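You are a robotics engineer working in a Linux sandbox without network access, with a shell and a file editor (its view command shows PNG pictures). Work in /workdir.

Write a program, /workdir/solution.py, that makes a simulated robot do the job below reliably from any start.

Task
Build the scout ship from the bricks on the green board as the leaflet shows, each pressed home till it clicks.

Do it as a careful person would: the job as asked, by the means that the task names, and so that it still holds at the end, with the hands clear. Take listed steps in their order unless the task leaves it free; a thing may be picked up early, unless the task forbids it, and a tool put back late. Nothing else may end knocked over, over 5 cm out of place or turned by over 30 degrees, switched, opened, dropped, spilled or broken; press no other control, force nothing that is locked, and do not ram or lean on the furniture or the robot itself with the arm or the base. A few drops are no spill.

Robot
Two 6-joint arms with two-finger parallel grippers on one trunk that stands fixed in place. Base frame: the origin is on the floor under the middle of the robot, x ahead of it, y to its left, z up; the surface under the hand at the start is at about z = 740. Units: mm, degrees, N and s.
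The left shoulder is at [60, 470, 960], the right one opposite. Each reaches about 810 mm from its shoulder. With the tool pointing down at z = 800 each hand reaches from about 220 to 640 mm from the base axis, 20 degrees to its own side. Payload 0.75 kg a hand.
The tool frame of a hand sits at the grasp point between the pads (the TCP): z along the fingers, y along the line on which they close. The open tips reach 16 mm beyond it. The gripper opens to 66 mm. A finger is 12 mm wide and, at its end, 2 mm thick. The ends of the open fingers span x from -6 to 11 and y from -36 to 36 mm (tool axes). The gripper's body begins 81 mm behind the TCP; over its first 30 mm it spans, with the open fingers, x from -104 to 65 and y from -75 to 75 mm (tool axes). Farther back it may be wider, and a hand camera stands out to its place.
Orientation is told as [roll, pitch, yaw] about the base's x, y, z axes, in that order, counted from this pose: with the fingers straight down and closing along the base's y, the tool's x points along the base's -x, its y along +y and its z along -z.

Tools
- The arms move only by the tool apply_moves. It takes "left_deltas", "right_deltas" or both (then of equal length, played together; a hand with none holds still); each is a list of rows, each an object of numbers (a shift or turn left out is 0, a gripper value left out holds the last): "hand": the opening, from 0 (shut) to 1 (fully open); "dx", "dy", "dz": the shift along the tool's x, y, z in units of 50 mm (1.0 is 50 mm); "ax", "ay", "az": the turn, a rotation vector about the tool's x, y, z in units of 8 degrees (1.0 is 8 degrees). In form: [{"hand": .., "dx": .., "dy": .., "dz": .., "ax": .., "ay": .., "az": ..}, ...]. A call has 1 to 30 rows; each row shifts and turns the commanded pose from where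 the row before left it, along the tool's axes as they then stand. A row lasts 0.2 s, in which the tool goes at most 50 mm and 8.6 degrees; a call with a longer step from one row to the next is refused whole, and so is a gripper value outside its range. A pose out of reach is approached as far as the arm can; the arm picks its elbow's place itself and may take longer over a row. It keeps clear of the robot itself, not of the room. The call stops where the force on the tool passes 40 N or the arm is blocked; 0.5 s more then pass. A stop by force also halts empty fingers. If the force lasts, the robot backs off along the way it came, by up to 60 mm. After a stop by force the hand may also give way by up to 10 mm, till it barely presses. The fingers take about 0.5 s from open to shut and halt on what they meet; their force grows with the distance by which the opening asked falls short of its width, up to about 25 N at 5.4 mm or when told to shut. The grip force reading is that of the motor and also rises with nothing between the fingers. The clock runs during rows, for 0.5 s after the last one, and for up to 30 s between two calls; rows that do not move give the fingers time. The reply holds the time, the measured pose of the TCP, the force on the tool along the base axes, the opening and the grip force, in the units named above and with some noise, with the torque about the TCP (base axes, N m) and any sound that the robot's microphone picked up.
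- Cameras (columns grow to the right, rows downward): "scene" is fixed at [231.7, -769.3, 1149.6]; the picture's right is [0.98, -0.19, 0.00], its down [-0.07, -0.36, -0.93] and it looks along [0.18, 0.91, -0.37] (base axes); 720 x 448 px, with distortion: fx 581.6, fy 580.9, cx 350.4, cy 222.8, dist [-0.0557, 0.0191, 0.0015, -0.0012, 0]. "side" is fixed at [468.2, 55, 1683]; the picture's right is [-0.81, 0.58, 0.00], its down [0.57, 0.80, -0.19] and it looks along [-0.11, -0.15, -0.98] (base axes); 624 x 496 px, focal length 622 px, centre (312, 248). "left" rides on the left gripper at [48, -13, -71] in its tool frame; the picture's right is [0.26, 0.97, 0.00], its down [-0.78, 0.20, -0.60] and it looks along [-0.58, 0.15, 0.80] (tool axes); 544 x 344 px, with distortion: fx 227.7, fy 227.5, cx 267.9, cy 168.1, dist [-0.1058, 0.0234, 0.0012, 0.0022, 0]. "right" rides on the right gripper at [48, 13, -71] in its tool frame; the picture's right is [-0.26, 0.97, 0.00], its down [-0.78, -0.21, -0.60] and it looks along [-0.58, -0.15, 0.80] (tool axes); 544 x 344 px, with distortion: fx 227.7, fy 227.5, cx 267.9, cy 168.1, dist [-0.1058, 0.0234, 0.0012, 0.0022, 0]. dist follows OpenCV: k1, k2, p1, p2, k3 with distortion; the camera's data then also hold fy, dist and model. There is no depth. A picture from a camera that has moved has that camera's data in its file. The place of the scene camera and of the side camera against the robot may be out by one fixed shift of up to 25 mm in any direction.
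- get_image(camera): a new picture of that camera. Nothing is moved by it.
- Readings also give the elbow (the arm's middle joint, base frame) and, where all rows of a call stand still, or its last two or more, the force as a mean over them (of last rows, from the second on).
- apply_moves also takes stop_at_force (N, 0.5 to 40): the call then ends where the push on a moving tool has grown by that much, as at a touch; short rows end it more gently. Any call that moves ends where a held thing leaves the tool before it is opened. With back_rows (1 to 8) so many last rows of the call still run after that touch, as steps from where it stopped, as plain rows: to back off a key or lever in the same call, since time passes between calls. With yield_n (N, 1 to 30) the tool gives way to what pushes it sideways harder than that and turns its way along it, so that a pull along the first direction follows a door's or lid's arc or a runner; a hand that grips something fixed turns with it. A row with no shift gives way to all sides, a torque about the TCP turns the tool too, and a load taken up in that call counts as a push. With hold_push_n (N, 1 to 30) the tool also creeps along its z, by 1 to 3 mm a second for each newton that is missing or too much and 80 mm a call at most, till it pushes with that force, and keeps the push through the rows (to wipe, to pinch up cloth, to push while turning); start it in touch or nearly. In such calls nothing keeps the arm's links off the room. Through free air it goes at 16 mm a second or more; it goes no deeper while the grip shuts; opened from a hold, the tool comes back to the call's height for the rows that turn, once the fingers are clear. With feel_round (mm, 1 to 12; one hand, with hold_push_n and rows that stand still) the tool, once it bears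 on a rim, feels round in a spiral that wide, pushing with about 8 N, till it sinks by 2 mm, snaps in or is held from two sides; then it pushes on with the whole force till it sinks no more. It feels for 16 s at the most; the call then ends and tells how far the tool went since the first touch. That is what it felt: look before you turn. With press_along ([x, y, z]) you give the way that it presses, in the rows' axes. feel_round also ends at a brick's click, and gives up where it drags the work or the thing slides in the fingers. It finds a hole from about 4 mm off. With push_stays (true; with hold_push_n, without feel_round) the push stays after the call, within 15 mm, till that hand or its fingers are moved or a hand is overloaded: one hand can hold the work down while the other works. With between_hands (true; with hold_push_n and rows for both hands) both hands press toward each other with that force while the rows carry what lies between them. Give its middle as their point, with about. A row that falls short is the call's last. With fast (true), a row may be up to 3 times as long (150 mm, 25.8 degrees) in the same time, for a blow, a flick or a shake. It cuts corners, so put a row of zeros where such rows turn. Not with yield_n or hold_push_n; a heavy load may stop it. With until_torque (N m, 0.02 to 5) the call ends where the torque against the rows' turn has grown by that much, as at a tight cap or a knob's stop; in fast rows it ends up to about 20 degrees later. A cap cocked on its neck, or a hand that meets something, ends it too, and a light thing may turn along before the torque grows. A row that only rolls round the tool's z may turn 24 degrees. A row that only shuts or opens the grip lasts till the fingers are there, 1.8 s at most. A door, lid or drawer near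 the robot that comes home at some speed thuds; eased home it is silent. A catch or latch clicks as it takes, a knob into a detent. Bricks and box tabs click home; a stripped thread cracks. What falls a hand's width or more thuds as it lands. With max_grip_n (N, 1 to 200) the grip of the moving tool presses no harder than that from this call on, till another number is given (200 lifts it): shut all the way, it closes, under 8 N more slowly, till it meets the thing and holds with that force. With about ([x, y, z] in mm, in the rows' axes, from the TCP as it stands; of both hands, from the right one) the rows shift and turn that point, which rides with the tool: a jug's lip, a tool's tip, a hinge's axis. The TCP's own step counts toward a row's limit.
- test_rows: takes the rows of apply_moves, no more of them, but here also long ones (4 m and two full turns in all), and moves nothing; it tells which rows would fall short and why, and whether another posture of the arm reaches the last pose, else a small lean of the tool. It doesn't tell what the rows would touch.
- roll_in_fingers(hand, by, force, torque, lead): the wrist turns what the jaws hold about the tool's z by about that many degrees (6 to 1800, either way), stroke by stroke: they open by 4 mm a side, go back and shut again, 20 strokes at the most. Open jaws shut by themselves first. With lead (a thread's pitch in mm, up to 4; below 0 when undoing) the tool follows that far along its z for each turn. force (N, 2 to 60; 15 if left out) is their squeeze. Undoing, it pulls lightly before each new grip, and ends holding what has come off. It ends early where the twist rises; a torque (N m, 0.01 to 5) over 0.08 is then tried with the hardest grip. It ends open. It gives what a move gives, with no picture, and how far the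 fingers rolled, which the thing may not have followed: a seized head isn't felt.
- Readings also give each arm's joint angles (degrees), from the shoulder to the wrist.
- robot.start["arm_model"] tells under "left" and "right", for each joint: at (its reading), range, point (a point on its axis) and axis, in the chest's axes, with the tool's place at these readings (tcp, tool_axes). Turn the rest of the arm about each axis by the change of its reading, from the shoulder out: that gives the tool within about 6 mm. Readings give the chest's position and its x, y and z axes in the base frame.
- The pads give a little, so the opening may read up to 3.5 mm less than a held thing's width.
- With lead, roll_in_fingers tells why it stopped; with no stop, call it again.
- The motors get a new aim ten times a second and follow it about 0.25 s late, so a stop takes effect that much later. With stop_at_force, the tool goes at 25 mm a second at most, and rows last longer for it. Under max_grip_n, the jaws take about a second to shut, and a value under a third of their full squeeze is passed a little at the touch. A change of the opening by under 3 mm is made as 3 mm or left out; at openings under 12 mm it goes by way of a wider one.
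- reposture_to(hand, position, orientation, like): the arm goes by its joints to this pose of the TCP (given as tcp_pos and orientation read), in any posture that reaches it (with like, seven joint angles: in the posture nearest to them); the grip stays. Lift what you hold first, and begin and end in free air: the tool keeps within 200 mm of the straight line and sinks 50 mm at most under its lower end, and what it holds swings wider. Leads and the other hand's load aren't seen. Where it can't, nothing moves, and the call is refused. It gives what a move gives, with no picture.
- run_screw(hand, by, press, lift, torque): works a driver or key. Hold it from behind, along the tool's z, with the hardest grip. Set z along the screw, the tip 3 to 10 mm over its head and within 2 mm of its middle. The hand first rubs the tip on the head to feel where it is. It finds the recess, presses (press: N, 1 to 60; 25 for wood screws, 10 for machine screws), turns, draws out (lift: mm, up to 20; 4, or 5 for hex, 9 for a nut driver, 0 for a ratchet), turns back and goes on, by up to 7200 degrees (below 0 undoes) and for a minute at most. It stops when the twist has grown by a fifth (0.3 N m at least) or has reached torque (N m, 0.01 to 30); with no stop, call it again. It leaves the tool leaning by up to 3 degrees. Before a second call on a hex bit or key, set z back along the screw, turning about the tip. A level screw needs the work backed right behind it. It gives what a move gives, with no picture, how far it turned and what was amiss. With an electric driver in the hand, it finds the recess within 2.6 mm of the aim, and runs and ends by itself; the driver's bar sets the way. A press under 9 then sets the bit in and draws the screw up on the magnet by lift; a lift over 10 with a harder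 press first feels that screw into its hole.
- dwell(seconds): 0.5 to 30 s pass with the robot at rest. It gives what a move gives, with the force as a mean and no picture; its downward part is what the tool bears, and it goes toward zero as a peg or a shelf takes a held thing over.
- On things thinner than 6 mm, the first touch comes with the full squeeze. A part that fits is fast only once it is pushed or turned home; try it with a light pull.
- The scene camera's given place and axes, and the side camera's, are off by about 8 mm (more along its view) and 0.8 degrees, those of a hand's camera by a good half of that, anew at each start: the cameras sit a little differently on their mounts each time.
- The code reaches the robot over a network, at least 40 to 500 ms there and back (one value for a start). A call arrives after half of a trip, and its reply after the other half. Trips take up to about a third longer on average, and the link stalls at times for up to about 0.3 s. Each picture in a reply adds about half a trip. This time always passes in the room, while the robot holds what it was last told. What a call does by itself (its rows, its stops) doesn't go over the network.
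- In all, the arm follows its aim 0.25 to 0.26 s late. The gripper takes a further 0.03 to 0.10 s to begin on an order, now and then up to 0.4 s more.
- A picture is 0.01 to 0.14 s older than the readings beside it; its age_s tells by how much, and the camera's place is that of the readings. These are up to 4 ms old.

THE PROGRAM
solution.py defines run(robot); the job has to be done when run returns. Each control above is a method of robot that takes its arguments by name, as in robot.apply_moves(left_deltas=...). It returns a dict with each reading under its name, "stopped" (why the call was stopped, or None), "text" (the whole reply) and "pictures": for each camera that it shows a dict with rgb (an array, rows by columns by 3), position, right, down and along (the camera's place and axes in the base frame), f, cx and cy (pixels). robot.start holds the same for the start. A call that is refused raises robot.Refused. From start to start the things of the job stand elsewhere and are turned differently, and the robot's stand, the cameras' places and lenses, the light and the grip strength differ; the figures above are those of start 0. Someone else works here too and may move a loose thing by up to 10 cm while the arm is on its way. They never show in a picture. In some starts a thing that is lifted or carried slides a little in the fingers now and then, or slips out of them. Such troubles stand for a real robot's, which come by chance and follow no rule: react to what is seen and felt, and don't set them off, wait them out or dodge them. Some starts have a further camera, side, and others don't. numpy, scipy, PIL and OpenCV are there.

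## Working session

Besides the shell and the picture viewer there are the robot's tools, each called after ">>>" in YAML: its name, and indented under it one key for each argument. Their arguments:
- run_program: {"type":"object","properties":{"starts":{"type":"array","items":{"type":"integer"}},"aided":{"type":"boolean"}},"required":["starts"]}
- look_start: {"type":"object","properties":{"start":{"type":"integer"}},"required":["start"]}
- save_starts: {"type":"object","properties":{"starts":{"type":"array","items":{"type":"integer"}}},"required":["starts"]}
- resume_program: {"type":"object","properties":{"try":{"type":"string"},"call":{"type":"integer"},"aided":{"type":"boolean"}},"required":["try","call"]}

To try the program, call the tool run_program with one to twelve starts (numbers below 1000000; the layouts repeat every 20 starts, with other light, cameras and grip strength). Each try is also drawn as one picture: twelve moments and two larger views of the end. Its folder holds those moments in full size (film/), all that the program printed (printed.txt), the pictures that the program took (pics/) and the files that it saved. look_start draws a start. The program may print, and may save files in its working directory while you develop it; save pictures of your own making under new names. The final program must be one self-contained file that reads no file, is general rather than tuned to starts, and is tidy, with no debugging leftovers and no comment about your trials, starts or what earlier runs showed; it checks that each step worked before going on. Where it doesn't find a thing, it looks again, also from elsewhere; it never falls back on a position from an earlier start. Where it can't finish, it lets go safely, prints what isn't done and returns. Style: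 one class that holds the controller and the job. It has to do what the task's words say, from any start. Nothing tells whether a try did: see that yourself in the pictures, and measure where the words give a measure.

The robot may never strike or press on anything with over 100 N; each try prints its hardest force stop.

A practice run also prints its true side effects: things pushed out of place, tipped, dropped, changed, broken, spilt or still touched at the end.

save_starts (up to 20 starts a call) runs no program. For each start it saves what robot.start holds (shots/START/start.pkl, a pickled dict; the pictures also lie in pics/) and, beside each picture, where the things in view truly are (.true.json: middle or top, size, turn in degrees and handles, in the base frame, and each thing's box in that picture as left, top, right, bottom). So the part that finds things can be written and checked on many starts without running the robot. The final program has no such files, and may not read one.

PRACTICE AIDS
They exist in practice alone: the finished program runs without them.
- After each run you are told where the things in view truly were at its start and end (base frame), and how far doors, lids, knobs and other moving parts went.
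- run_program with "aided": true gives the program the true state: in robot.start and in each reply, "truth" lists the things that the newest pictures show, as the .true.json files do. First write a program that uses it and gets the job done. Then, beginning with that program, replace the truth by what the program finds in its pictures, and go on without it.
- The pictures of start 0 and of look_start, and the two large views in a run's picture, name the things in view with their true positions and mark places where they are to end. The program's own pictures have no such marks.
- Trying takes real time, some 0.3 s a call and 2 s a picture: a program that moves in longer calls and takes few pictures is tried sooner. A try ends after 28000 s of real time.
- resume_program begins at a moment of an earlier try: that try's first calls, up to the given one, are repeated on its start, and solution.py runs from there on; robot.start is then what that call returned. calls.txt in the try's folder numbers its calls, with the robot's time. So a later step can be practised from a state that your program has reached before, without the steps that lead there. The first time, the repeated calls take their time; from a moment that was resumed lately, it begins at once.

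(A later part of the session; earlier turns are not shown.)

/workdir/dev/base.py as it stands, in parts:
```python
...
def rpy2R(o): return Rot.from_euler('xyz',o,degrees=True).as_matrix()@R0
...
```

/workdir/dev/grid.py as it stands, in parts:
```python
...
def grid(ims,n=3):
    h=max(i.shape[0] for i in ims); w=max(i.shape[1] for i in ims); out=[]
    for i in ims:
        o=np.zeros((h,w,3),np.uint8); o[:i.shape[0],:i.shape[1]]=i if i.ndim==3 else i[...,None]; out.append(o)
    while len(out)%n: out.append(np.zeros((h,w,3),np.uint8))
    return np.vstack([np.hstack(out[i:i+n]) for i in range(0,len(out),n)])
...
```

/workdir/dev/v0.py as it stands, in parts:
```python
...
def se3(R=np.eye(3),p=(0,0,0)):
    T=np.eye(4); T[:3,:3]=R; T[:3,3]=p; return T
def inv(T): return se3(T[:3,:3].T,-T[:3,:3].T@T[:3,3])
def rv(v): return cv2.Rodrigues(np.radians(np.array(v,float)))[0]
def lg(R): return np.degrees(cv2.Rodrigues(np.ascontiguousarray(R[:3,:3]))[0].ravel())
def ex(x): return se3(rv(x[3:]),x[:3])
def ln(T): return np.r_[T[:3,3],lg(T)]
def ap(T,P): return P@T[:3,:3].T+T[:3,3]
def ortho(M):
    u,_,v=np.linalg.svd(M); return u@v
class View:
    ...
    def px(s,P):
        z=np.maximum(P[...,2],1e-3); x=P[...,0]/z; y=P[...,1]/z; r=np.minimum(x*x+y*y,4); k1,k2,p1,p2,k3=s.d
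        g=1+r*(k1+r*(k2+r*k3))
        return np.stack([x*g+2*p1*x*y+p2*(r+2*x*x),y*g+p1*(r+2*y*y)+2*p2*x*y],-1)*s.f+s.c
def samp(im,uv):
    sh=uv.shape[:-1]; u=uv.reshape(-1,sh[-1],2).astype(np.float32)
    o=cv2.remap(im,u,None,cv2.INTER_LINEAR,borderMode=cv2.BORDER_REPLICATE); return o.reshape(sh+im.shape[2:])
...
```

View /workdir/view/c6.png

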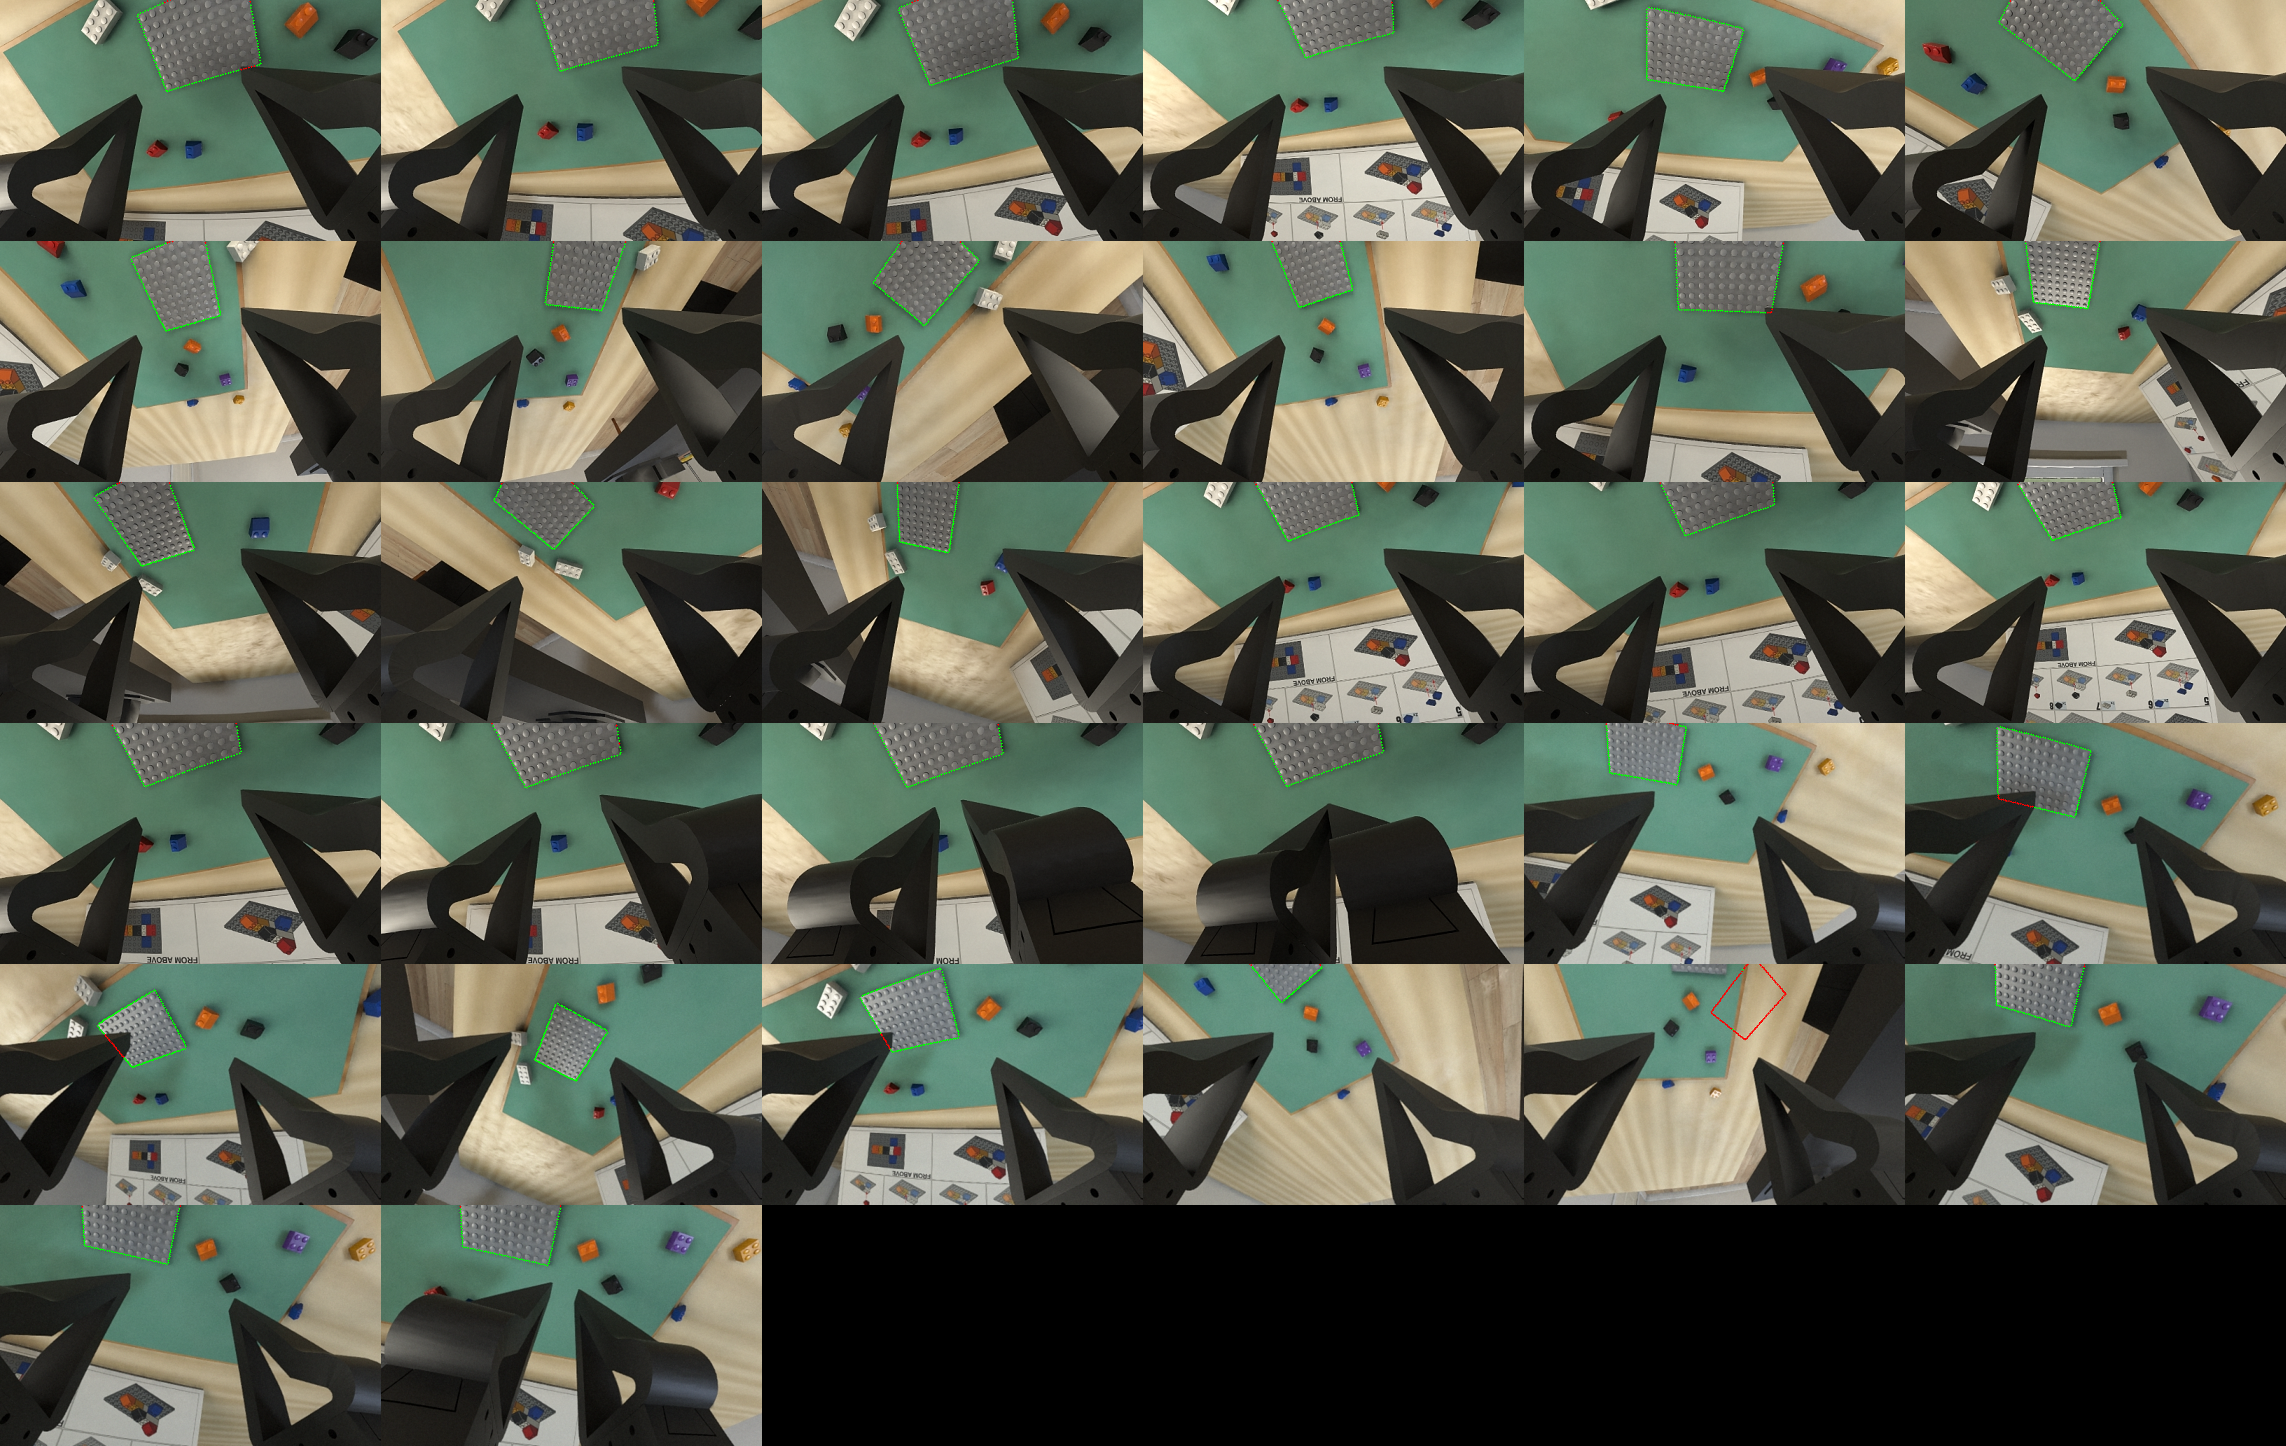

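```bash
cd /workdir; cat > dev/k1.py <<'E'
import sys; sys.path.insert(0,'dev')
from v0 import *; from base import rpy2R
def fk(m,q):
    T=np.eye(4)
    for i in (0,1,3,4,5,6):
        a=np.array(m['axis'][i]); a=a/np.linalg.norm(a); R=rv(a*(q[i]-m['at'][i])); p=np.array(m['point'][i]); T=T@se3(R,p-R@p)
    return T@se3(ortho(np.array(m['tool_axes']).T),m['tcp'])
for s in (4,6,9):
    D=pickle.load(open(f'dev/cal{s}.pkl','rb'))
    for h in ('right','left'):
        m=D['start']['arm_model'][h]; E=[];Cs=[]
        for d in D['log']:
            if d['h']!=h: continue
            T=se3(np.eye(3),[0,0,960])@fk(m,d[h+'_joint angles']); Tr=se3(rpy2R(d[h+'_orientation']),d[h+'_tcp_pos'])
            E.append(np.r_[Tr[:3,3]-T[:3,3],lg(Tr[:3,:3]@T[:3,:3].T)]); Cs.append(ln(inv(Tr)@View(d['pic']).T))
        print(s,h,np.mean(E,0).round(2),np.std(E,0).round(2),'cam',np.mean(Cs,0).round(2),np.std(Cs,0).round(2))
        print('   zero',fk(m,np.zeros(7)).round(2)[:3].tolist())
for s in range(20):
    d=pickle.load(open(f'shots/{s}/start.pkl','rb'))
    for h in ('right','left'):
        Tr=se3(rpy2R(d[h+'_orientation']),d[h+'_tcp_pos']); p=d['pictures'][h]
        print(s,h,ln(inv(Tr)@View(p).T).round(1),p['f'],p['cx'],p['cy'],p['dist'][:2],p['rgb'].shape,d['arm_model'][h]['point'][1])
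E
python3 dev/k1.py
```

```text
4 right [ 0.02  0.02  0.1   0.   -0.    0.  ] [0.26 0.28 0.3  0.04 0.04 0.04] cam [ 47.86  12.71 -71.13 -25.74 -33.33 100.72] [0.24 0.27 0.16 0.06 0.05 0.04]
   zero [[1.0, -0.0, -0.0, 119.43], [0.0, 1.0, 0.0, -470.02], [0.0, -0.0, 1.0, 799.78]]
4 left [-0.16  0.01 -0.07  0.02  0.01 -0.03] [0.35 0.25 0.3  0.06 0.04 0.05] cam [ 47.99 -12.77 -71.66 -31.22 -23.95  72.36] [0.18 0.26 0.16 0.03 0.04 0.03]
   zero [[1.0, 0.0, -0.0, 119.57], [-0.0, 1.0, -0.0, 469.98], [0.0, 0.0, 1.0, 799.77]]
6 right [-0.08 -0.05 -0.09 -0.    0.02  0.  ] [0.27 0.24 0.33 0.05 0.05 0.05] cam [ 48.26  12.6  -71.21 -25.7  -33.4  100.8 ] [0.31 0.28 0.23 0.06 0.09 0.03]
   zero [[1.0, -0.0, -0.0, 119.41], [0.0, 1.0, -0.0, -470.02], [0.0, 0.0, 1.0, 799.81]]
6 left [-0.12 -0.21  0.24 -0.02 -0.01 -0.03] [0.25 0.23 0.22 0.04 0.04 0.05] cam [ 48.15 -12.75 -71.71 -31.2  -24.03  72.45] [0.16 0.23 0.36 0.05 0.08 0.02]
   zero [[1.0, 0.0, -0.0, 119.41], [-0.0, 1.0, 0.0, 470.0], [0.0, -0.0, 1.0, 799.67]]
9 right [ 0.09 -0.12 -0.19 -0.03  0.01 -0.03] [0.28 0.17 0.28 0.05 0.04 0.05] cam [ 48.64  13.03 -70.44 -25.7  -33.27 100.86] [0.25 0.23 0.14 0.06 0.1  0.04]
   zero [[1.0, -0.0, -0.0, 119.31], [0.0, 1.0, 0.0, -469.98], [0.0, -0.0, 1.0, 799.77]]
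9 left [-0.01 -0.03 -0.07  0.02 -0.03 -0.  ] [0.27 0.21 0.28 0.04 0.05 0.03] cam [ 47.89 -12.67 -71.72 -31.15 -23.9   72.49] [0.19 0.16 0.15 0.1  0.07 0.04]
   zero [[1.0, 0.0, -0.0, 119.52], [-0.0, 1.0, -0.0, 469.98], [0.0, 0.0, 1.0, 799.77]]
0 right [ 48.   13.2 -71.1 -25.6 -33.5 100.8] 227.7 267.9 168.1 [-0.1058  0.0234] (344, 544, 3) [60.0, -470.0, 0.0]
0 left [ 47.8 -12.7 -72.1 -31.2 -24.   72.4] 227.7 267.9 168.1 [-0.1058  0.0234] (344, 544, 3) [60.0, 470.0, 0.0]
1 right [ 47.7  12.8 -70.9 -25.7 -33.4 100.7] 227.7 267.9 168.1 [-0.1058  0.0234] (344, 544, 3) [60.0, -470.0, 0.0]
1 left [ 48.  -12.7 -71.8 -31.1 -24.   72.3] 227.7 267.9 168.1 [-0.1058  0.0234] (344, 544, 3) [60.0, 470.0, 0.0]
2 right [ 47.8  12.7 -71.2 -25.7 -33.3 100.8] 227.7 267.9 168.1 [-0.1058  0.0234] (344, 544, 3) [60.0, -470.0, 0.0]
2 left [ 48.1 -12.7 -71.6 -31.2 -24.   72.4] 227.7 267.9 168.1 [-0.1058  0.0234] (344, 544, 3) [60.0, 470.0, 0.0]
3 right [ 48.   12.7 -71.  -25.7 -33.5 100.8] 227.7 267.9 168.1 [-0.1058  0.0234] (344, 544, 3) [60.0, -470.0, 0.0]
3 left [ 47.8 -12.9 -71.7 -31.1 -24.   72.5] 227.7 267.9 168.1 [-0.1058  0.0234] (344, 544, 3) [60.0, 470.0, 0.0]
4 right [ 47.8  13.  -71.  -25.7 -33.4 100.8] 227.7 267.9 168.1 [-0.1058  0.0234] (344, 544, 3) [60.0, -470.0, 0.0]
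4 left [ 47.9 -12.4 -71.7 -31.2 -24.   72.3] 227.7 267.9 168.1 [-0.1058  0.0234] (344, 544, 3) [60.0, 470.0, 0.0]
5 right [ 48.5  12.5 -70.9 -25.8 -33.4 100.7] 227.7 267.9 168.1 [-0.1058  0.0234] (344, 544, 3) [60.0, -470.0, 0.0]
5 left [ 48.2 -12.8 -71.5 -31.2 -24.   72.4] 227.7 267.9 168.1 [-0.1058  0.0234] (344, 544, 3) [60.0, 470.0, 0.0]
6 right [ 48.4  12.3 -71.2 -25.7 -33.4 100.8] 227.7 267.9 168.1 [-0.1058  0.0234] (344, 544, 3) [60.0, -470.0, 0.0]
6 left [ 48.  -13.1 -72.  -31.1 -24.   72.4] 227.7 267.9 168.1 [-0.1058  0.0234] (344, 544, 3) [60.0, 470.0, 0.0]
7 right [ 48.   13.3 -71.1 -25.6 -33.4 100.8] 227.7 267.9 168.1 [-0.1058  0.0234] (344, 544, 3) [60.0, -470.0, 0.0]
7 left [ 47.9 -12.7 -71.8 -31.1 -24.   72.4] 227.7 267.9 168.1 [-0.1058  0.0234] (344, 544, 3) [60.0, 470.0, 0.0]
8 right [ 48.4  12.8 -71.1 -25.7 -33.3 100.7] 227.7 267.9 168.1 [-0.1058  0.0234] (344, 544, 3) [60.0, -470.0, 0.0]
8 left [ 48.4 -12.7 -71.8 -31.2 -24.   72.3] 227.7 267.9 168.1 [-0.1058  0.0234] (344, 544, 3) [60.0, 470.0, 0.0]
9 right [ 48.5  13.  -70.5 -25.7 -33.2 100.9] 227.7 267.9 168.1 [-0.1058  0.0234] (344, 544, 3) [60.0, -470.0, 0.0]
9 left [ 48.3 -12.9 -71.7 -31.2 -23.9  72.5] 227.7 267.9 168.1 [-0.1058  0.0234] (344, 544, 3) [60.0, 470.0, 0.0]
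10 right [ 48.2  13.1 -71.  -25.7 -33.4 100.8] 227.7 267.9 168.1 [-0.1058  0.0234] (344, 544, 3) [60.0, -470.0, 0.0]
10 left [ 48.1 -12.8 -71.6 -31.2 -23.9  72.4] 227.7 267.9 168.1 [-0.1058  0.0234] (344, 544, 3) [60.0, 470.0, 0.0]
11 right [ 48.5  13.3 -71.3 -25.5 -33.4 100.9] 227.7 267.9 168.1 [-0.1058  0.0234] (344, 544, 3) [60.0, -470.0, 0.0]
11 left [ 48.5 -12.5 -72.4 -31.1 -23.9  72.5] 227.7 267.9 168.1 [-0.1058  0.0234] (344, 544, 3) [60.0, 470.0, 0.0]
12 right [ 48.2  13.1 -71.  -25.8 -33.4 100.9] 227.7 267.9 168.1 [-0.1058  0.0234] (344, 544, 3) [60.0, -470.0, 0.0]
12 left [ 47.8 -12.6 -71.6 -31.3 -24.   72.5] 227.7 267.9 168.1 [-0.1058  0.0234] (344, 544, 3) [60.0, 470.0, 0.0]
13 right [ 48.2  13.  -70.9 -25.6 -33.4 100.8] 227.7 267.9 168.1 [-0.1058  0.0234] (344, 544, 3) [60.0, -470.0, 0.0]
13 left [ 48.1 -12.6 -71.8 -31.1 -24.   72.6] 227.7 267.9 168.1 [-0.1058  0.0234] (344, 544, 3) [60.0, 470.0, 0.0]
14 right [ 48.5  12.6 -71.3 -25.8 -33.3 100.8] 227.7 267.9 168.1 [-0.1058  0.0234] (344, 544, 3) [60.0, -470.0, 0.0]
14 left [ 48.2 -12.7 -71.9 -31.2 -23.9  72.5] 227.7 267.9 168.1 [-0.1058  0.0234] (344, 544, 3) [60.0, 470.0, 0.0]
15 right [ 48.5  12.9 -71.1 -25.7 -33.4 100.8] 227.7 267.9 168.1 [-0.1058  0.0234] (344, 544, 3) [60.0, -470.0, 0.0]
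15 left [ 48.2 -12.6 -71.7 -31.1 -24.1  72.5] 227.7 267.9 168.1 [-0.1058  0.0234] (344, 544, 3) [60.0, 470.0, 0.0]
16 right [ 47.6  13.1 -71.  -25.7 -33.5 100.7] 227.7 267.9 168.1 [-0.1058  0.0234] (344, 544, 3) [60.0, -470.0, 0.0]
16 left [ 48.1 -13.  -71.6 -31.1 -24.   72.4] 227.7 267.9 168.1 [-0.1058  0.0234] (344, 544, 3) [60.0, 470.0, 0.0]
17 right [ 48.4  12.7 -71.2 -25.6 -33.4 100.9] 227.7 267.9 168.1 [-0.1058  0.0234] (344, 544, 3) [60.0, -470.0, 0.0]
17 left [ 48.2 -12.3 -71.9 -31.1 -24.   72.5] 227.7 267.9 168.1 [-0.1058  0.0234] (344, 544, 3) [60.0, 470.0, 0.0]
18 right [ 48.   12.9 -71.1 -25.6 -33.3 100.9] 227.7 267.9 168.1 [-0.1058  0.0234] (344, 544, 3) [60.0, -470.0, 0.0]
18 left [ 48.  -12.9 -71.5 -31.1 -23.9  72.4] 227.7 267.9 168.1 [-0.1058  0.0234] (344, 544, 3) [60.0, 470.0, 0.0]
19 right [ 47.7  13.2 -71.3 -25.7 -33.4 100.8] 227.7 267.9 168.1 [-0.1058  0.0234] (344, 544, 3) [60.0, -470.0, 0.0]
19 left [ 47.9 -12.6 -72.  -31.2 -23.9  72.4] 227.7 267.9 168.1 [-0.1058  0.0234] (344, 544, 3) [60.0, 470.0, 0.0]
```

```bash
cd /workdir; python3 - <<'E'
import sys; sys.path.insert(0,'dev')
from v0 import *; from grid import *
D=pickle.load(open('dev/cal6.pkl','rb'))
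ims=[]
for d in D['log']:
    if d['tag']=='w':
        im=(255*(d['pic']['rgb'][90:230,170:390,::-1]/255.)**0.5).astype(np.uint8); print(d[d['h']+'_grip_width'])
        ims.append(up(im,4))
cv2.imwrite('view/a.png',grid(ims,2))
a=cv2.imread('shots/9/pics/000_scene.png')[0:230,190:430]; b=cv2.imread('shots/19/pics/000_scene.png')[0:130,190:500]; c=cv2.imread('shots/14/pics/000_scene.png')[0:200,120:360]
cv2.imwrite('view/b.png',grid([up((255*(i/255.)**0.6).astype(np.uint8),3.5) for i in (a,c,b)],2))
E
```

```text
65.9
40.2
16.0
0.0
65.9
16.0
```

View /workdir/view/a.png

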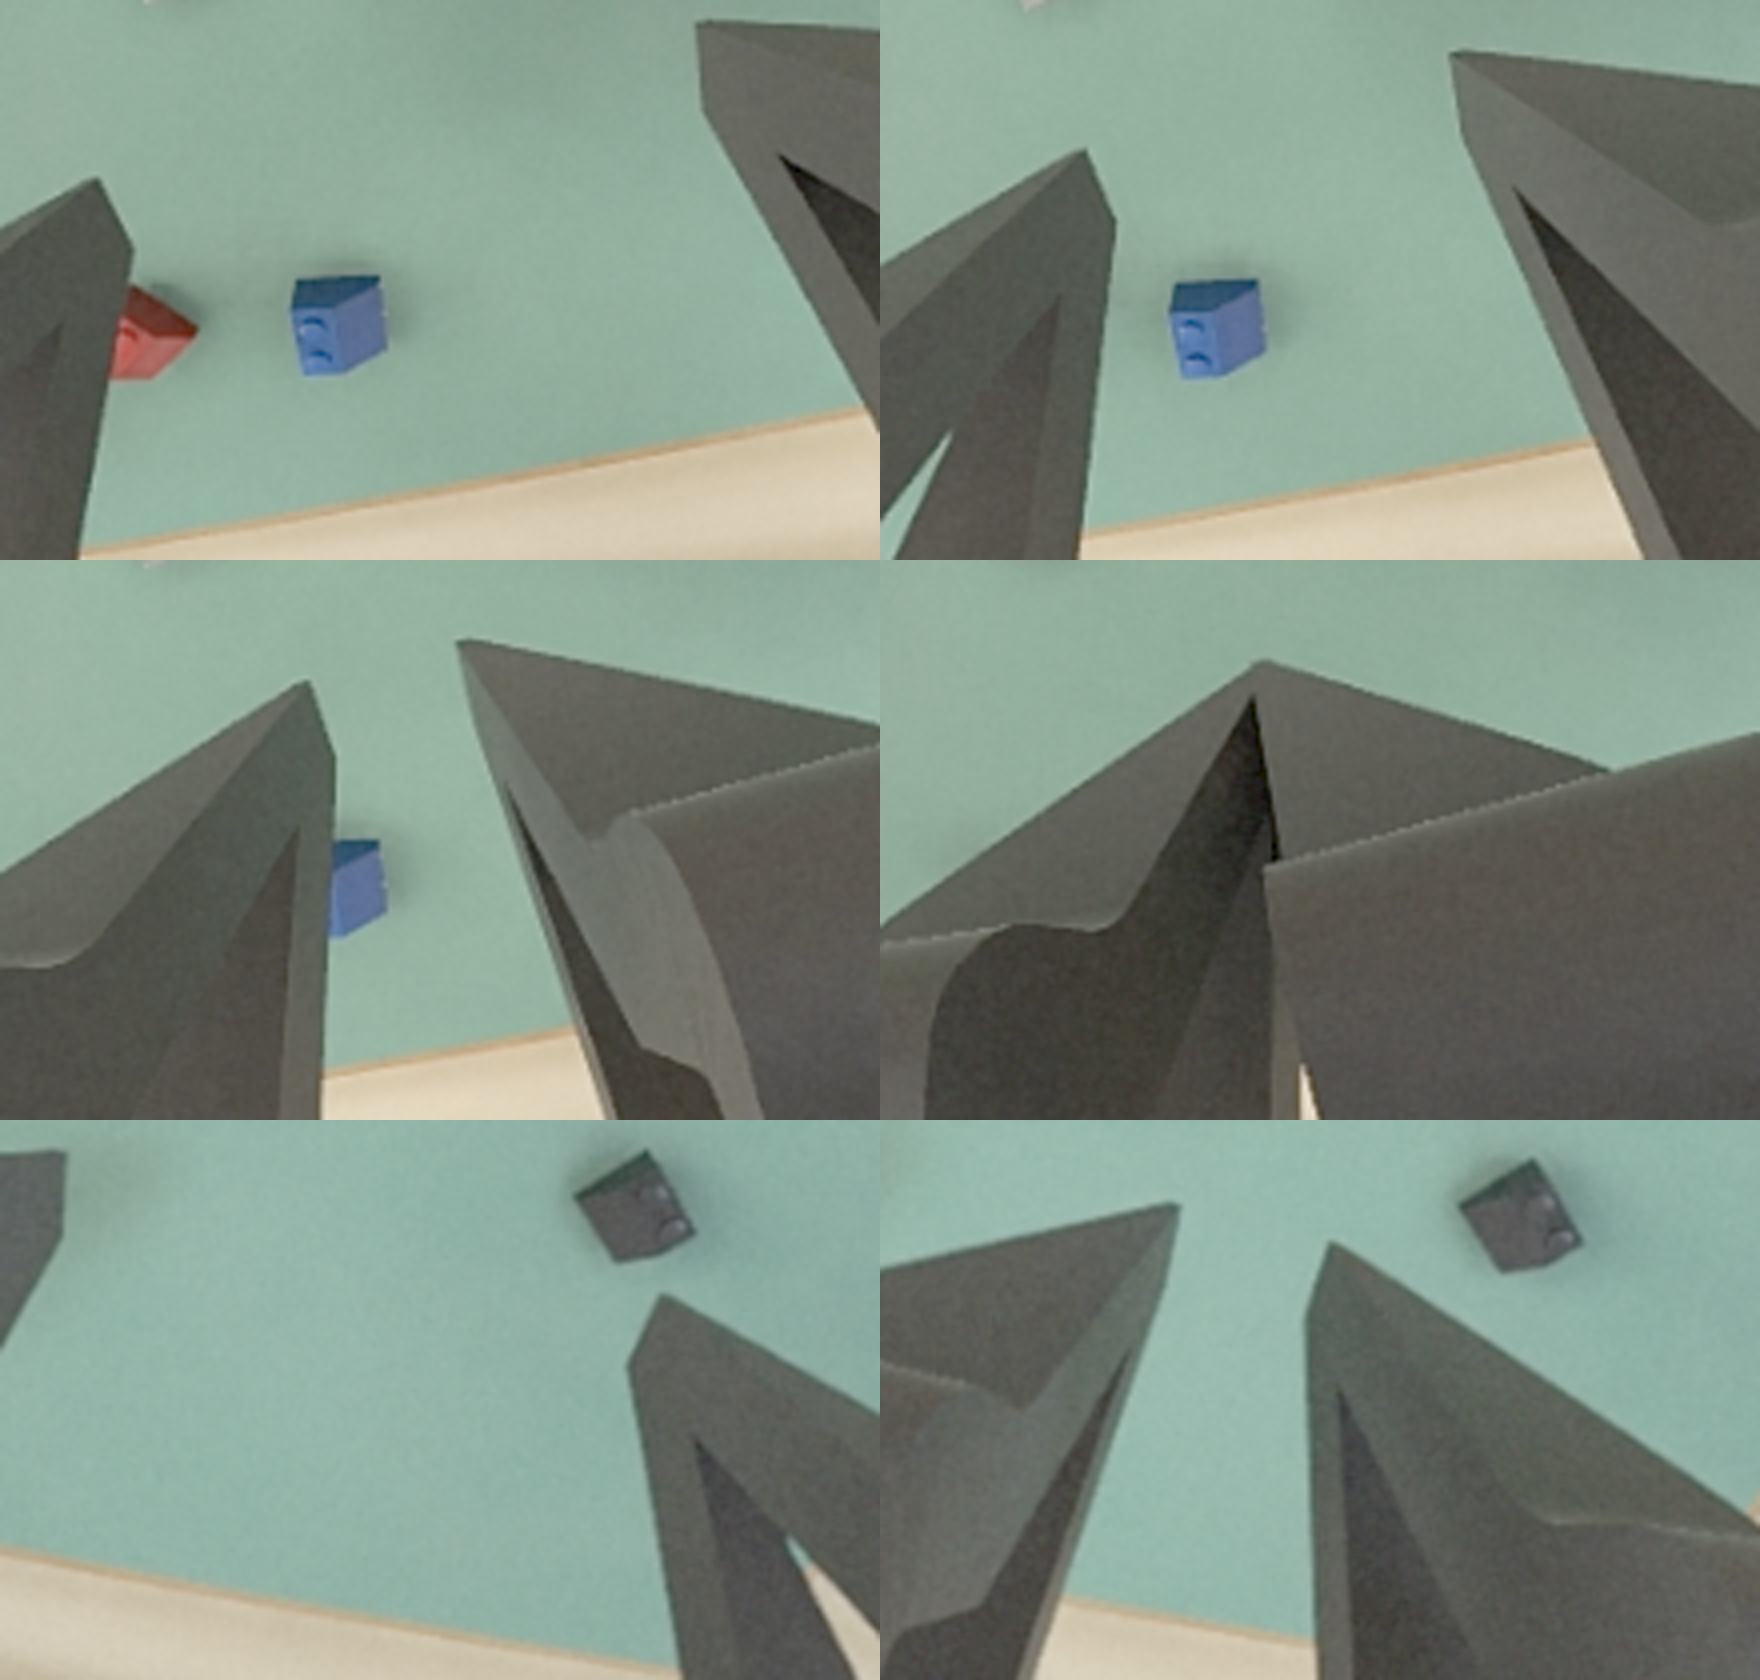

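View /workdir/view/b.png

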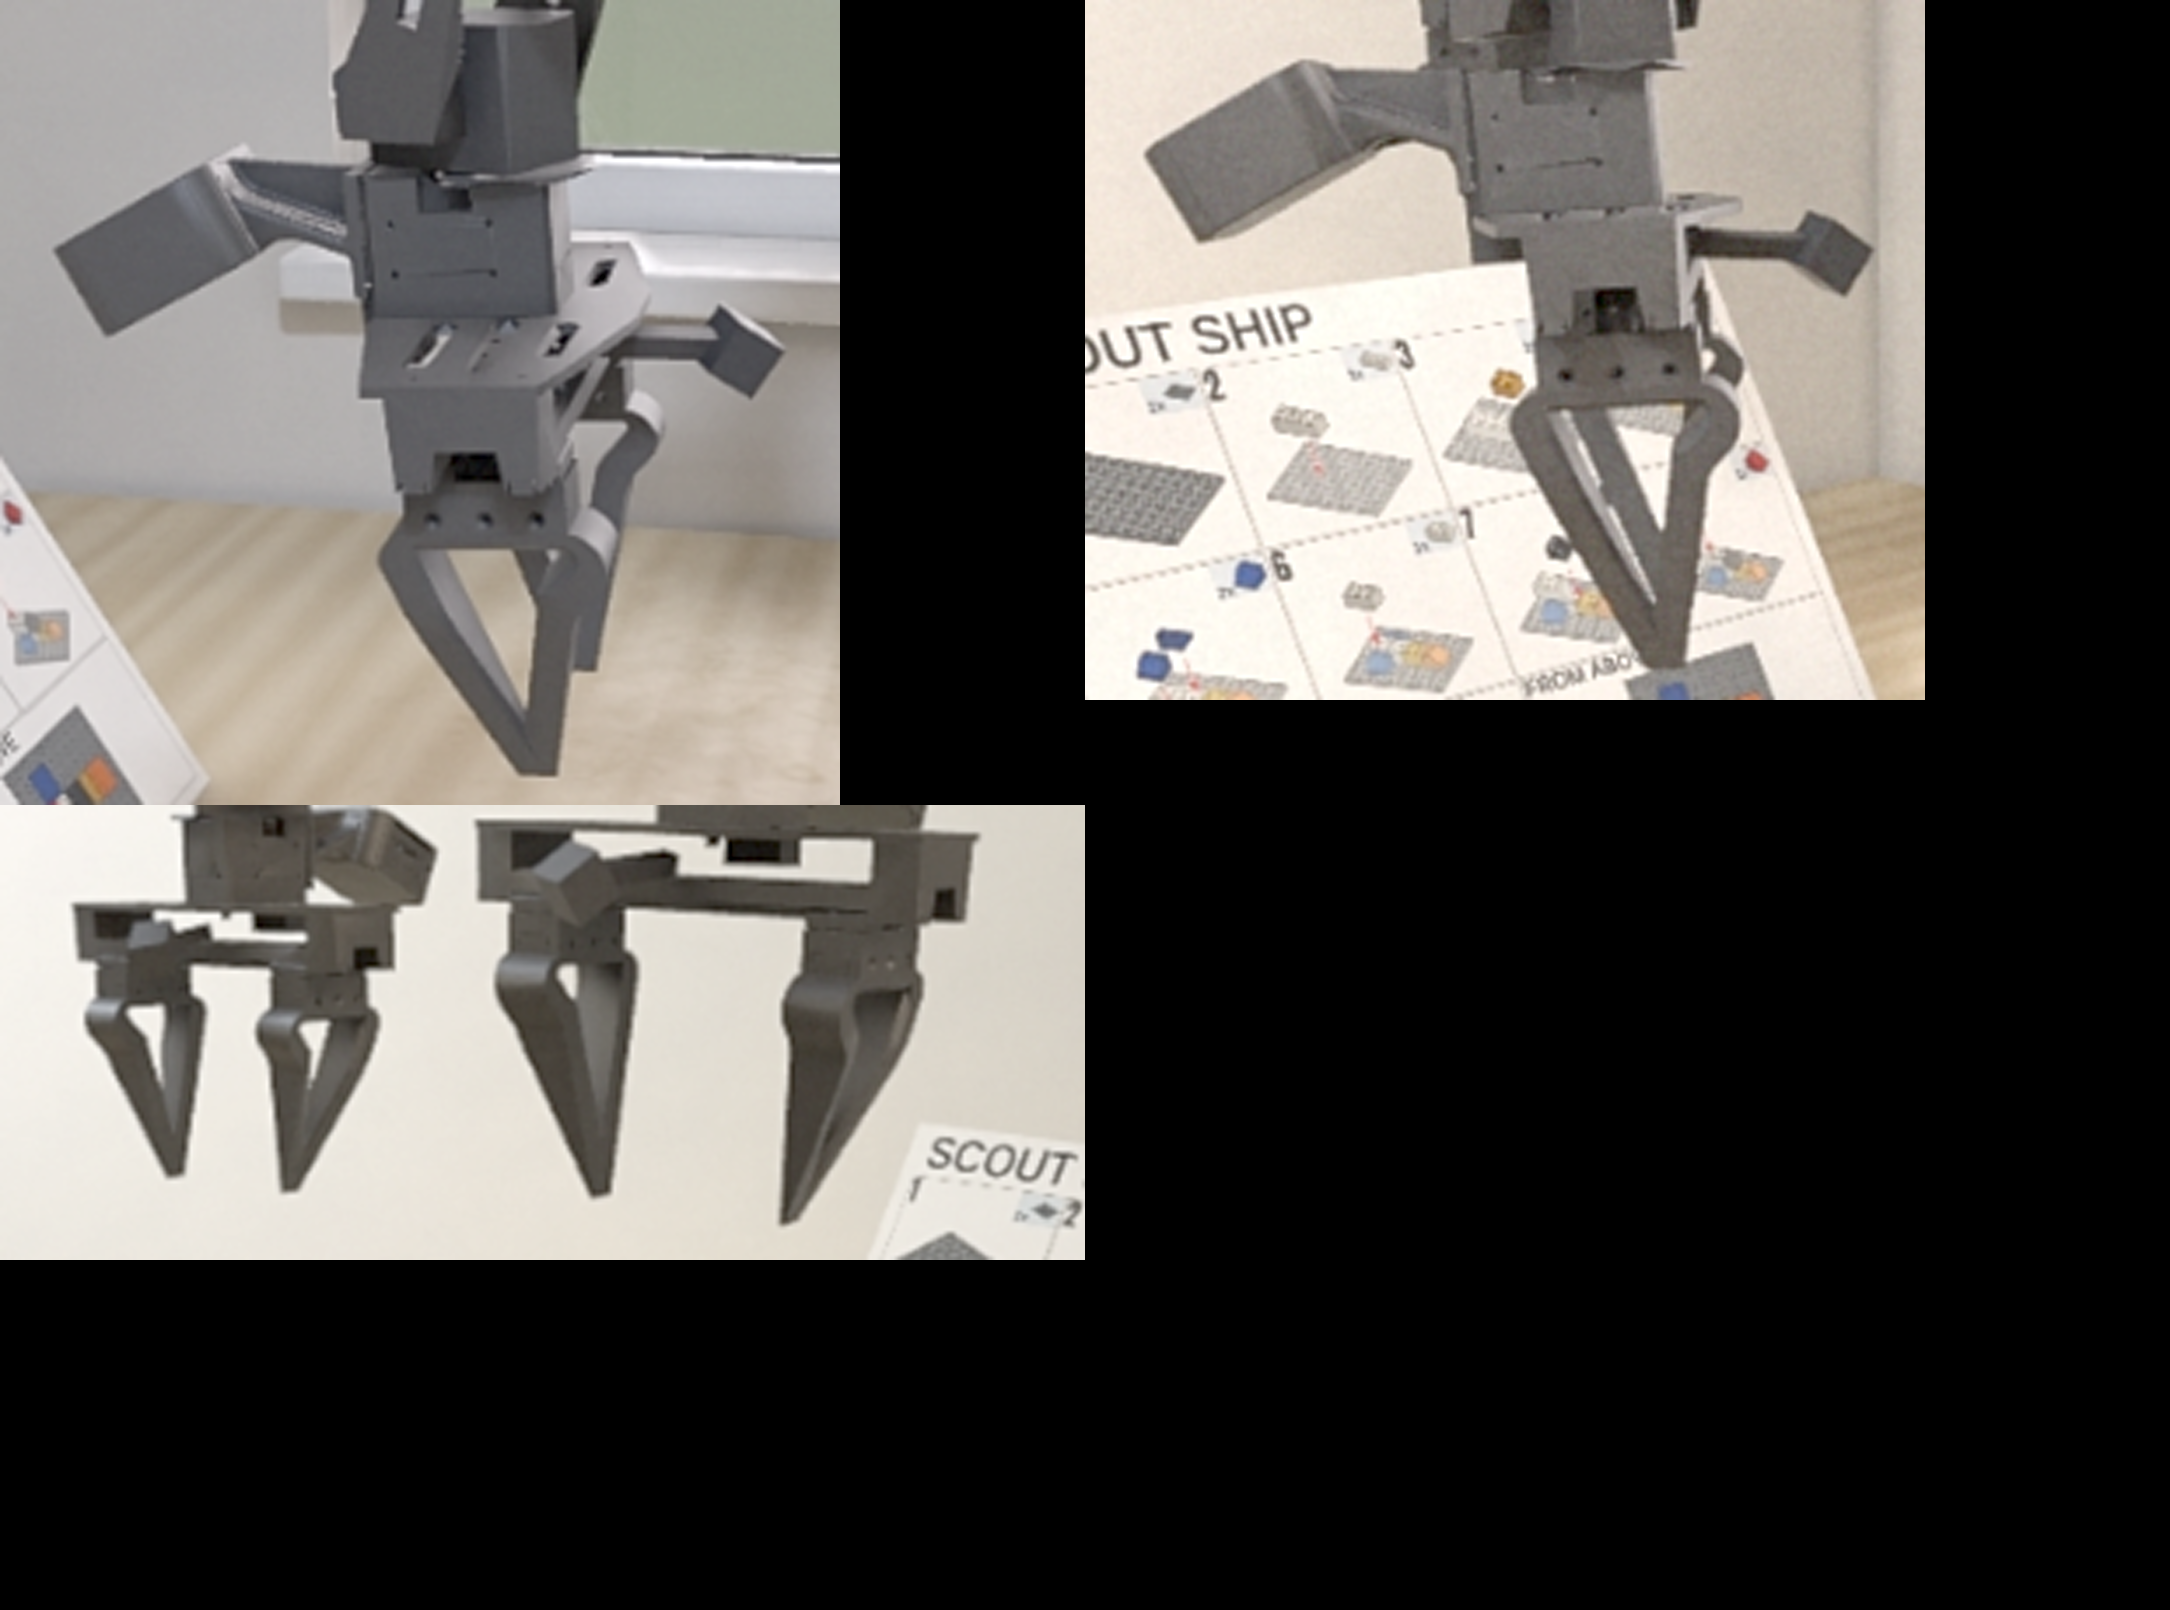

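```bash
cd /workdir; cat > dev/fing.py <<'E'
import sys; sys.path.insert(0,'dev')
from v0 import *; from grid import *
from scipy.optimize import least_squares
MOUNT={'right':ex(np.array([48.15,12.9,-71.1,-25.68,-33.38,100.8])),'left':ex(np.array([48.05,-12.7,-71.8,-31.15,-23.97,72.43]))}
def fpts(g,w):
    xa,xb,y0,t,dx1,dy1,dx2,dy2,dz=g; P=[];D=[];N=[]
    for s in(-1,1):
        y=s*(w/2+y0); A=np.array([xa,y,16]); B=np.array([xb,y,16+dz]); Ao=A+[0,s*t,0]
        for k in np.linspace(.2,.8,7): P.append(A+(B-A)*k); D.append(B-A); N.append([0,0,1])
        d=np.array([dx1,s*dy1,-1])
        for k in np.linspace(2,28,14): P.append(Ao+d*k); D.append(d); N.append([1,s*.3,.4])
        d=np.array([-dx2,s*dy2,-1])
        for k in np.linspace(2,28,14): P.append(B+d*k); D.append(d); N.append([-1,-s*.3,.4])
    D=np.array(D); return np.array(P),D/np.linalg.norm(D,axis=1)[:,None],np.array(N,float)
def mount(h,x): return se3(rv(x[3:])@MOUNT[h][:3,:3],MOUNT[h][:3,3]+x[:3])
def proj(v,h,x,g,w):
    P,D,N=fpts(g,w); M=inv(mount(h,x)); uv=v.px(ap(M,P)); t=v.px(ap(M,P+D*.5))-uv; t/=np.linalg.norm(t,axis=1)[:,None]; n=np.c_[t[:,1],-t[:,0]]
    sg=np.r_[[1]*7,[-1]*14,[1]*14]; n*=np.r_[-sg,sg][:,None]*np.r_[[1]*7,[-1]*28,[1]*7,[-1]*28][:,None]*0+1
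    # outward = away from the finger's middle
    for k,s in enumerate((-1,1)):
        c=uv[35*k:35*k+35].mean(0); sl=slice(35*k,35*k+35); n[sl]*=np.sign(((uv[sl]-c)*n[sl]).sum(1))[:,None]
    return uv,t,n
def meas(v,uv,t,n,L):
    o=np.arange(-L-1,L+1.01,.5); pts=uv[:,None,None]+o[None,:,None,None]*n[:,None,None]+np.arange(-1,1.1)[None,None,:,None]*t[:,None,None]
    pr=samp(v.g,pts).mean(2); gr=pr[:,2:]-pr[:,:-2]; k=gr[:,1:-1].argmax(1)+1; i=np.arange(len(k))
    a,b,c=gr[i,k-1],gr[i,k],gr[i,k+1]; off=o[k+1]+.25*np.clip((a-c)/np.minimum(a-2*b+c,-1e-6),-1,1)
    return uv+off[:,None]*n,(b>10)&(pr[:,0]<100)
cams=[]
for s in range(20):
    d=pickle.load(open(f'shots/{s}/start.pkl','rb'))
    for h in('right','left'):
        vs=[(View(d['pictures'][h]),d[h+'_grip_width'])]
        if s in(4,6,9):
            D=pickle.load(open(f'dev/cal{s}.pkl','rb')); vs+=[(View(e['pic']),e[h+'_grip_width']) for e in D['log'] if e['tag']=='w' and e['h']==h and e[h+'_grip_width']>10]
        for v,w in vs: v.g=v.im.mean(2)
        cams.append(dict(s=s,h=h,vs=vs,x=np.zeros(6)))
g=np.array([5,-4,0,1.5,.25,.3,.5,.03,0])
for c in cams:
    v,w=c['vs'][0]; dk=cv2.GaussianBlur(np.clip(v.g,40,110),(0,0),1.5); best=-1e9
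    for dz in(-8,-4,0,4,8):
        x=np.r_[MOUNT[c['h']][:3,2]*dz,0,0,0]; uv,t,n=proj(v,c['h'],x,g,w)
        S=np.stack(np.meshgrid(np.arange(-30,31.),np.arange(-30,31.)),-1).reshape(-1,1,2)
        sc=(samp(dk,S+uv+2.5*n)-samp(dk,S+uv-2.5*n)).sum(1)
        if sc.max()>best: best=sc.max(); d=S[sc.argmax(),0]; c['x']=x-np.r_[MOUNT[c['h']][:3,:2]@d*(96-dz)/227,0,0,0]
SD=np.array([3,3,3,.4,.4,.4])
for L in(8,6,4,3,2,2):
    for c in cams:
        c['m']=[]
        for v,w in c['vs']:
            uv,t,n=proj(v,c['h'],c['x'],g,w); tg,ok=meas(v,uv,t,n,L); c['m'].append((tg,ok))
    def res(c,x,g):
        r=[]
        for (v,w),(tg,ok) in zip(c['vs'],c['m']):
            uv,t,n=proj(v,c['h'],x,g,w); e=((tg-uv)*n).sum(1)*ok; r.append(np.sign(e)*np.sqrt(np.log1p((e/(L/4))**2))*(L/4)/.5)
        return np.r_[np.concatenate(r),x/SD]
    for it in range(4):
        n=9+6*len(cams); H=np.eye(n)*1e-6; b=np.zeros(n)
        for i,c in enumerate(cams):
            r=res(c,c['x'],g); J=np.stack([(res(c,c['x']+e[9:]*1e-3,g+e[:9]*1e-3)-r)/1e-3 for e in np.eye(15)],1)
            ix=np.r_[0:9,9+6*i:15+6*i]; H[np.ix_(ix,ix)]+=J.T@J; b[ix]-=J.T@r
        d=np.linalg.solve(H,b); g=g+d[:9]
        for i,c in enumerate(cams): c['x']=c['x']+d[9+6*i:15+6*i]
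    print(L,g.round(3))
print(np.sqrt(np.diag(np.linalg.inv(H)))[:15].round(3))
ims=[]
for c in cams:
    r=res(c,c['x'],g); print(c['s'],c['h'],c['x'].round(2),round(r[:-6].std()*.5,2),c['m'][0][1].mean().round(2))
    if c['s'] in(0,6,7):
      for v,w in c['vs']:
        im=up(v.rgb[70:250,150:400,::-1],2.4)
        for u in proj(v,c['h'],c['x'],g,w)[0]: cv2.circle(im,tuple(np.round((u-[150,70]+.5)*2.4-.5).astype(int)),1,(0,0,255),-1)
        ims.append(im)
print(np.array([c['x'] for c in cams]).std(0))
cv2.imwrite('view/a.png',grid(ims,3))
E
python3 dev/fing.py
```

```text
8 [ 8.774 -0.432 -0.136  2.116  0.197  0.438  0.483  0.12   0.117]
6 [ 8.673 -1.224 -0.023  1.96   0.199  0.434  0.359  0.099  0.053]
4 [ 8.984 -0.801 -0.03   2.108  0.203  0.424  0.358  0.099 -0.016]
3 [ 9.070e+00 -6.990e-01 -3.400e-02  2.148e+00  2.030e-01  4.240e-01
  3.590e-01  9.900e-02 -4.000e-03]
2 [ 9.514 -0.207 -0.04   2.225  0.205  0.42   0.361  0.1   -0.05 ]
2 [ 9.433 -0.309 -0.041  2.197  0.204  0.422  0.36   0.1   -0.042]
[0.484 0.483 0.024 0.171 0.003 0.009 0.004 0.002 0.121 0.55  0.48  0.259
 0.223 0.215 0.138]
0 right [ 1.01  1.23 -6.2   0.3   0.46 -0.43] 0.11 1.0
0 left [ 2.68  2.06  8.37 -0.4   0.03  0.05] 0.08 1.0
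1 right [-3.17  2.38 -1.18 -0.21 -0.21  0.37] 0.1 1.0
1 left [-5.43  1.74  7.9  -0.18 -0.33  0.12] 0.11 1.0
2 right [-3.58  1.05  0.06 -0.2  -0.06  0.19] 0.1 1.0
2 left [-2.53  0.64  3.08 -0.    0.08 -0.19] 0.1 1.0
3 right [ 5.06 -4.19 -2.38  0.22  0.05 -0.  ] 0.13 1.0
3 left [ 1.58  5.14  9.46 -0.08  0.09 -0.08] 0.1 1.0
4 right [ 0.63 -2.37 -6.14  0.31  0.08  0.25] 0.13 0.96
4 left [ 6.94  1.37  0.78  0.14 -0.2   0.21] 0.16 1.0
5 right [ 6.27  5.01 -4.51  0.19  0.58 -0.02] 0.15 0.99
5 left [ 0.73  6.35  1.66 -0.5   0.16  0.63] 0.57 0.96
6 right [-1.45 -1.52 -3.06 -0.15  0.07  0.48] 0.16 1.0
6 left [ 0.59  4.29 -3.01 -0.16 -0.18  0.3 ] 0.13 1.0
7 right [-0.21  0.02  5.19  0.18  0.27 -0.05] 0.14 0.7
7 left [-4.08  1.07  2.66 -0.03 -0.17 -0.12] 0.13 0.7
8 right [ 2.36 -0.54 -0.66  0.19 -0.17  0.01] 0.12 1.0
8 left [-0.73  1.41  3.83 -0.11 -0.07  0.22] 0.1 1.0
9 right [-9.99 -2.16  5.9   0.16 -0.14  0.28] 0.14 1.0
9 left [ 3.26 -0.41 -3.93  0.55  0.21  0.12] 0.2 1.0
10 right [ 4.85  0.5  -5.76  0.01 -0.02  0.51] 0.12 0.99
10 left [ 2.77  0.37 -1.93 -0.35 -0.27 -0.01] 0.11 1.0
11 right [ 4.14  5.37 -5.99 -0.26 -0.4   0.24] 0.1 1.0
11 left [-7.44 -5.98  9.39 -0.13 -0.46 -0.12] 0.12 1.0
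12 right [-0.03  2.24 -1.96  0.05 -0.22  0.44] 0.14 1.0
12 left [ 7.67 -3.28 -6.07 -0.02 -0.19 -0.06] 0.1 1.0
13 right [ 1.94 -0.58  2.79  0.06 -0.04 -0.06] 0.12 0.99
13 left [ 4.03 -0.07 -2.44 -0.08  0.16 -0.16] 0.11 1.0
14 right [ 0.14 -5.35  6.64  0.16 -0.17  0.01] 0.13 1.0
14 left [ 1.28 -0.76  5.84  0.04 -0.11 -0.35] 0.09 1.0
15 right [ 6.55  4.41 -5.53  0.17  0.01 -0.1 ] 0.07 1.0
15 left [-0.97  4.68 -0.2  -0.13 -0.16 -0.26] 0.15 1.0
16 right [-0.42 -0.63  1.65 -0.3  -0.01  0.28] 0.13 1.0
16 left [ 3.56  1.25 -5.76 -0.23  0.42 -0.05] 0.11 0.93
17 right [-3.67  3.05  6.42 -0.15  0.29  0.02] 0.11 1.0
17 left [-0.68  6.04  2.06 -0.25  0.13  0.44] 0.5 0.9
18 right [ 1.83 -3.07 -3.09  0.23  0.37  0.34] 0.14 1.0
18 left [ 4.07 -2.21 -4.35 -0.29  0.45  0.36] 0.12 1.0
19 right [-6.69  0.89  9.56 -0.31 -0.2   0.61] 0.15 1.0
19 left [ 5.67  1.23  3.87  0.18 -0.02 -0.33] 0.11 1.0
[4.03225528 2.97582413 4.95887263 0.22362735 0.24029077 0.26189148]
```

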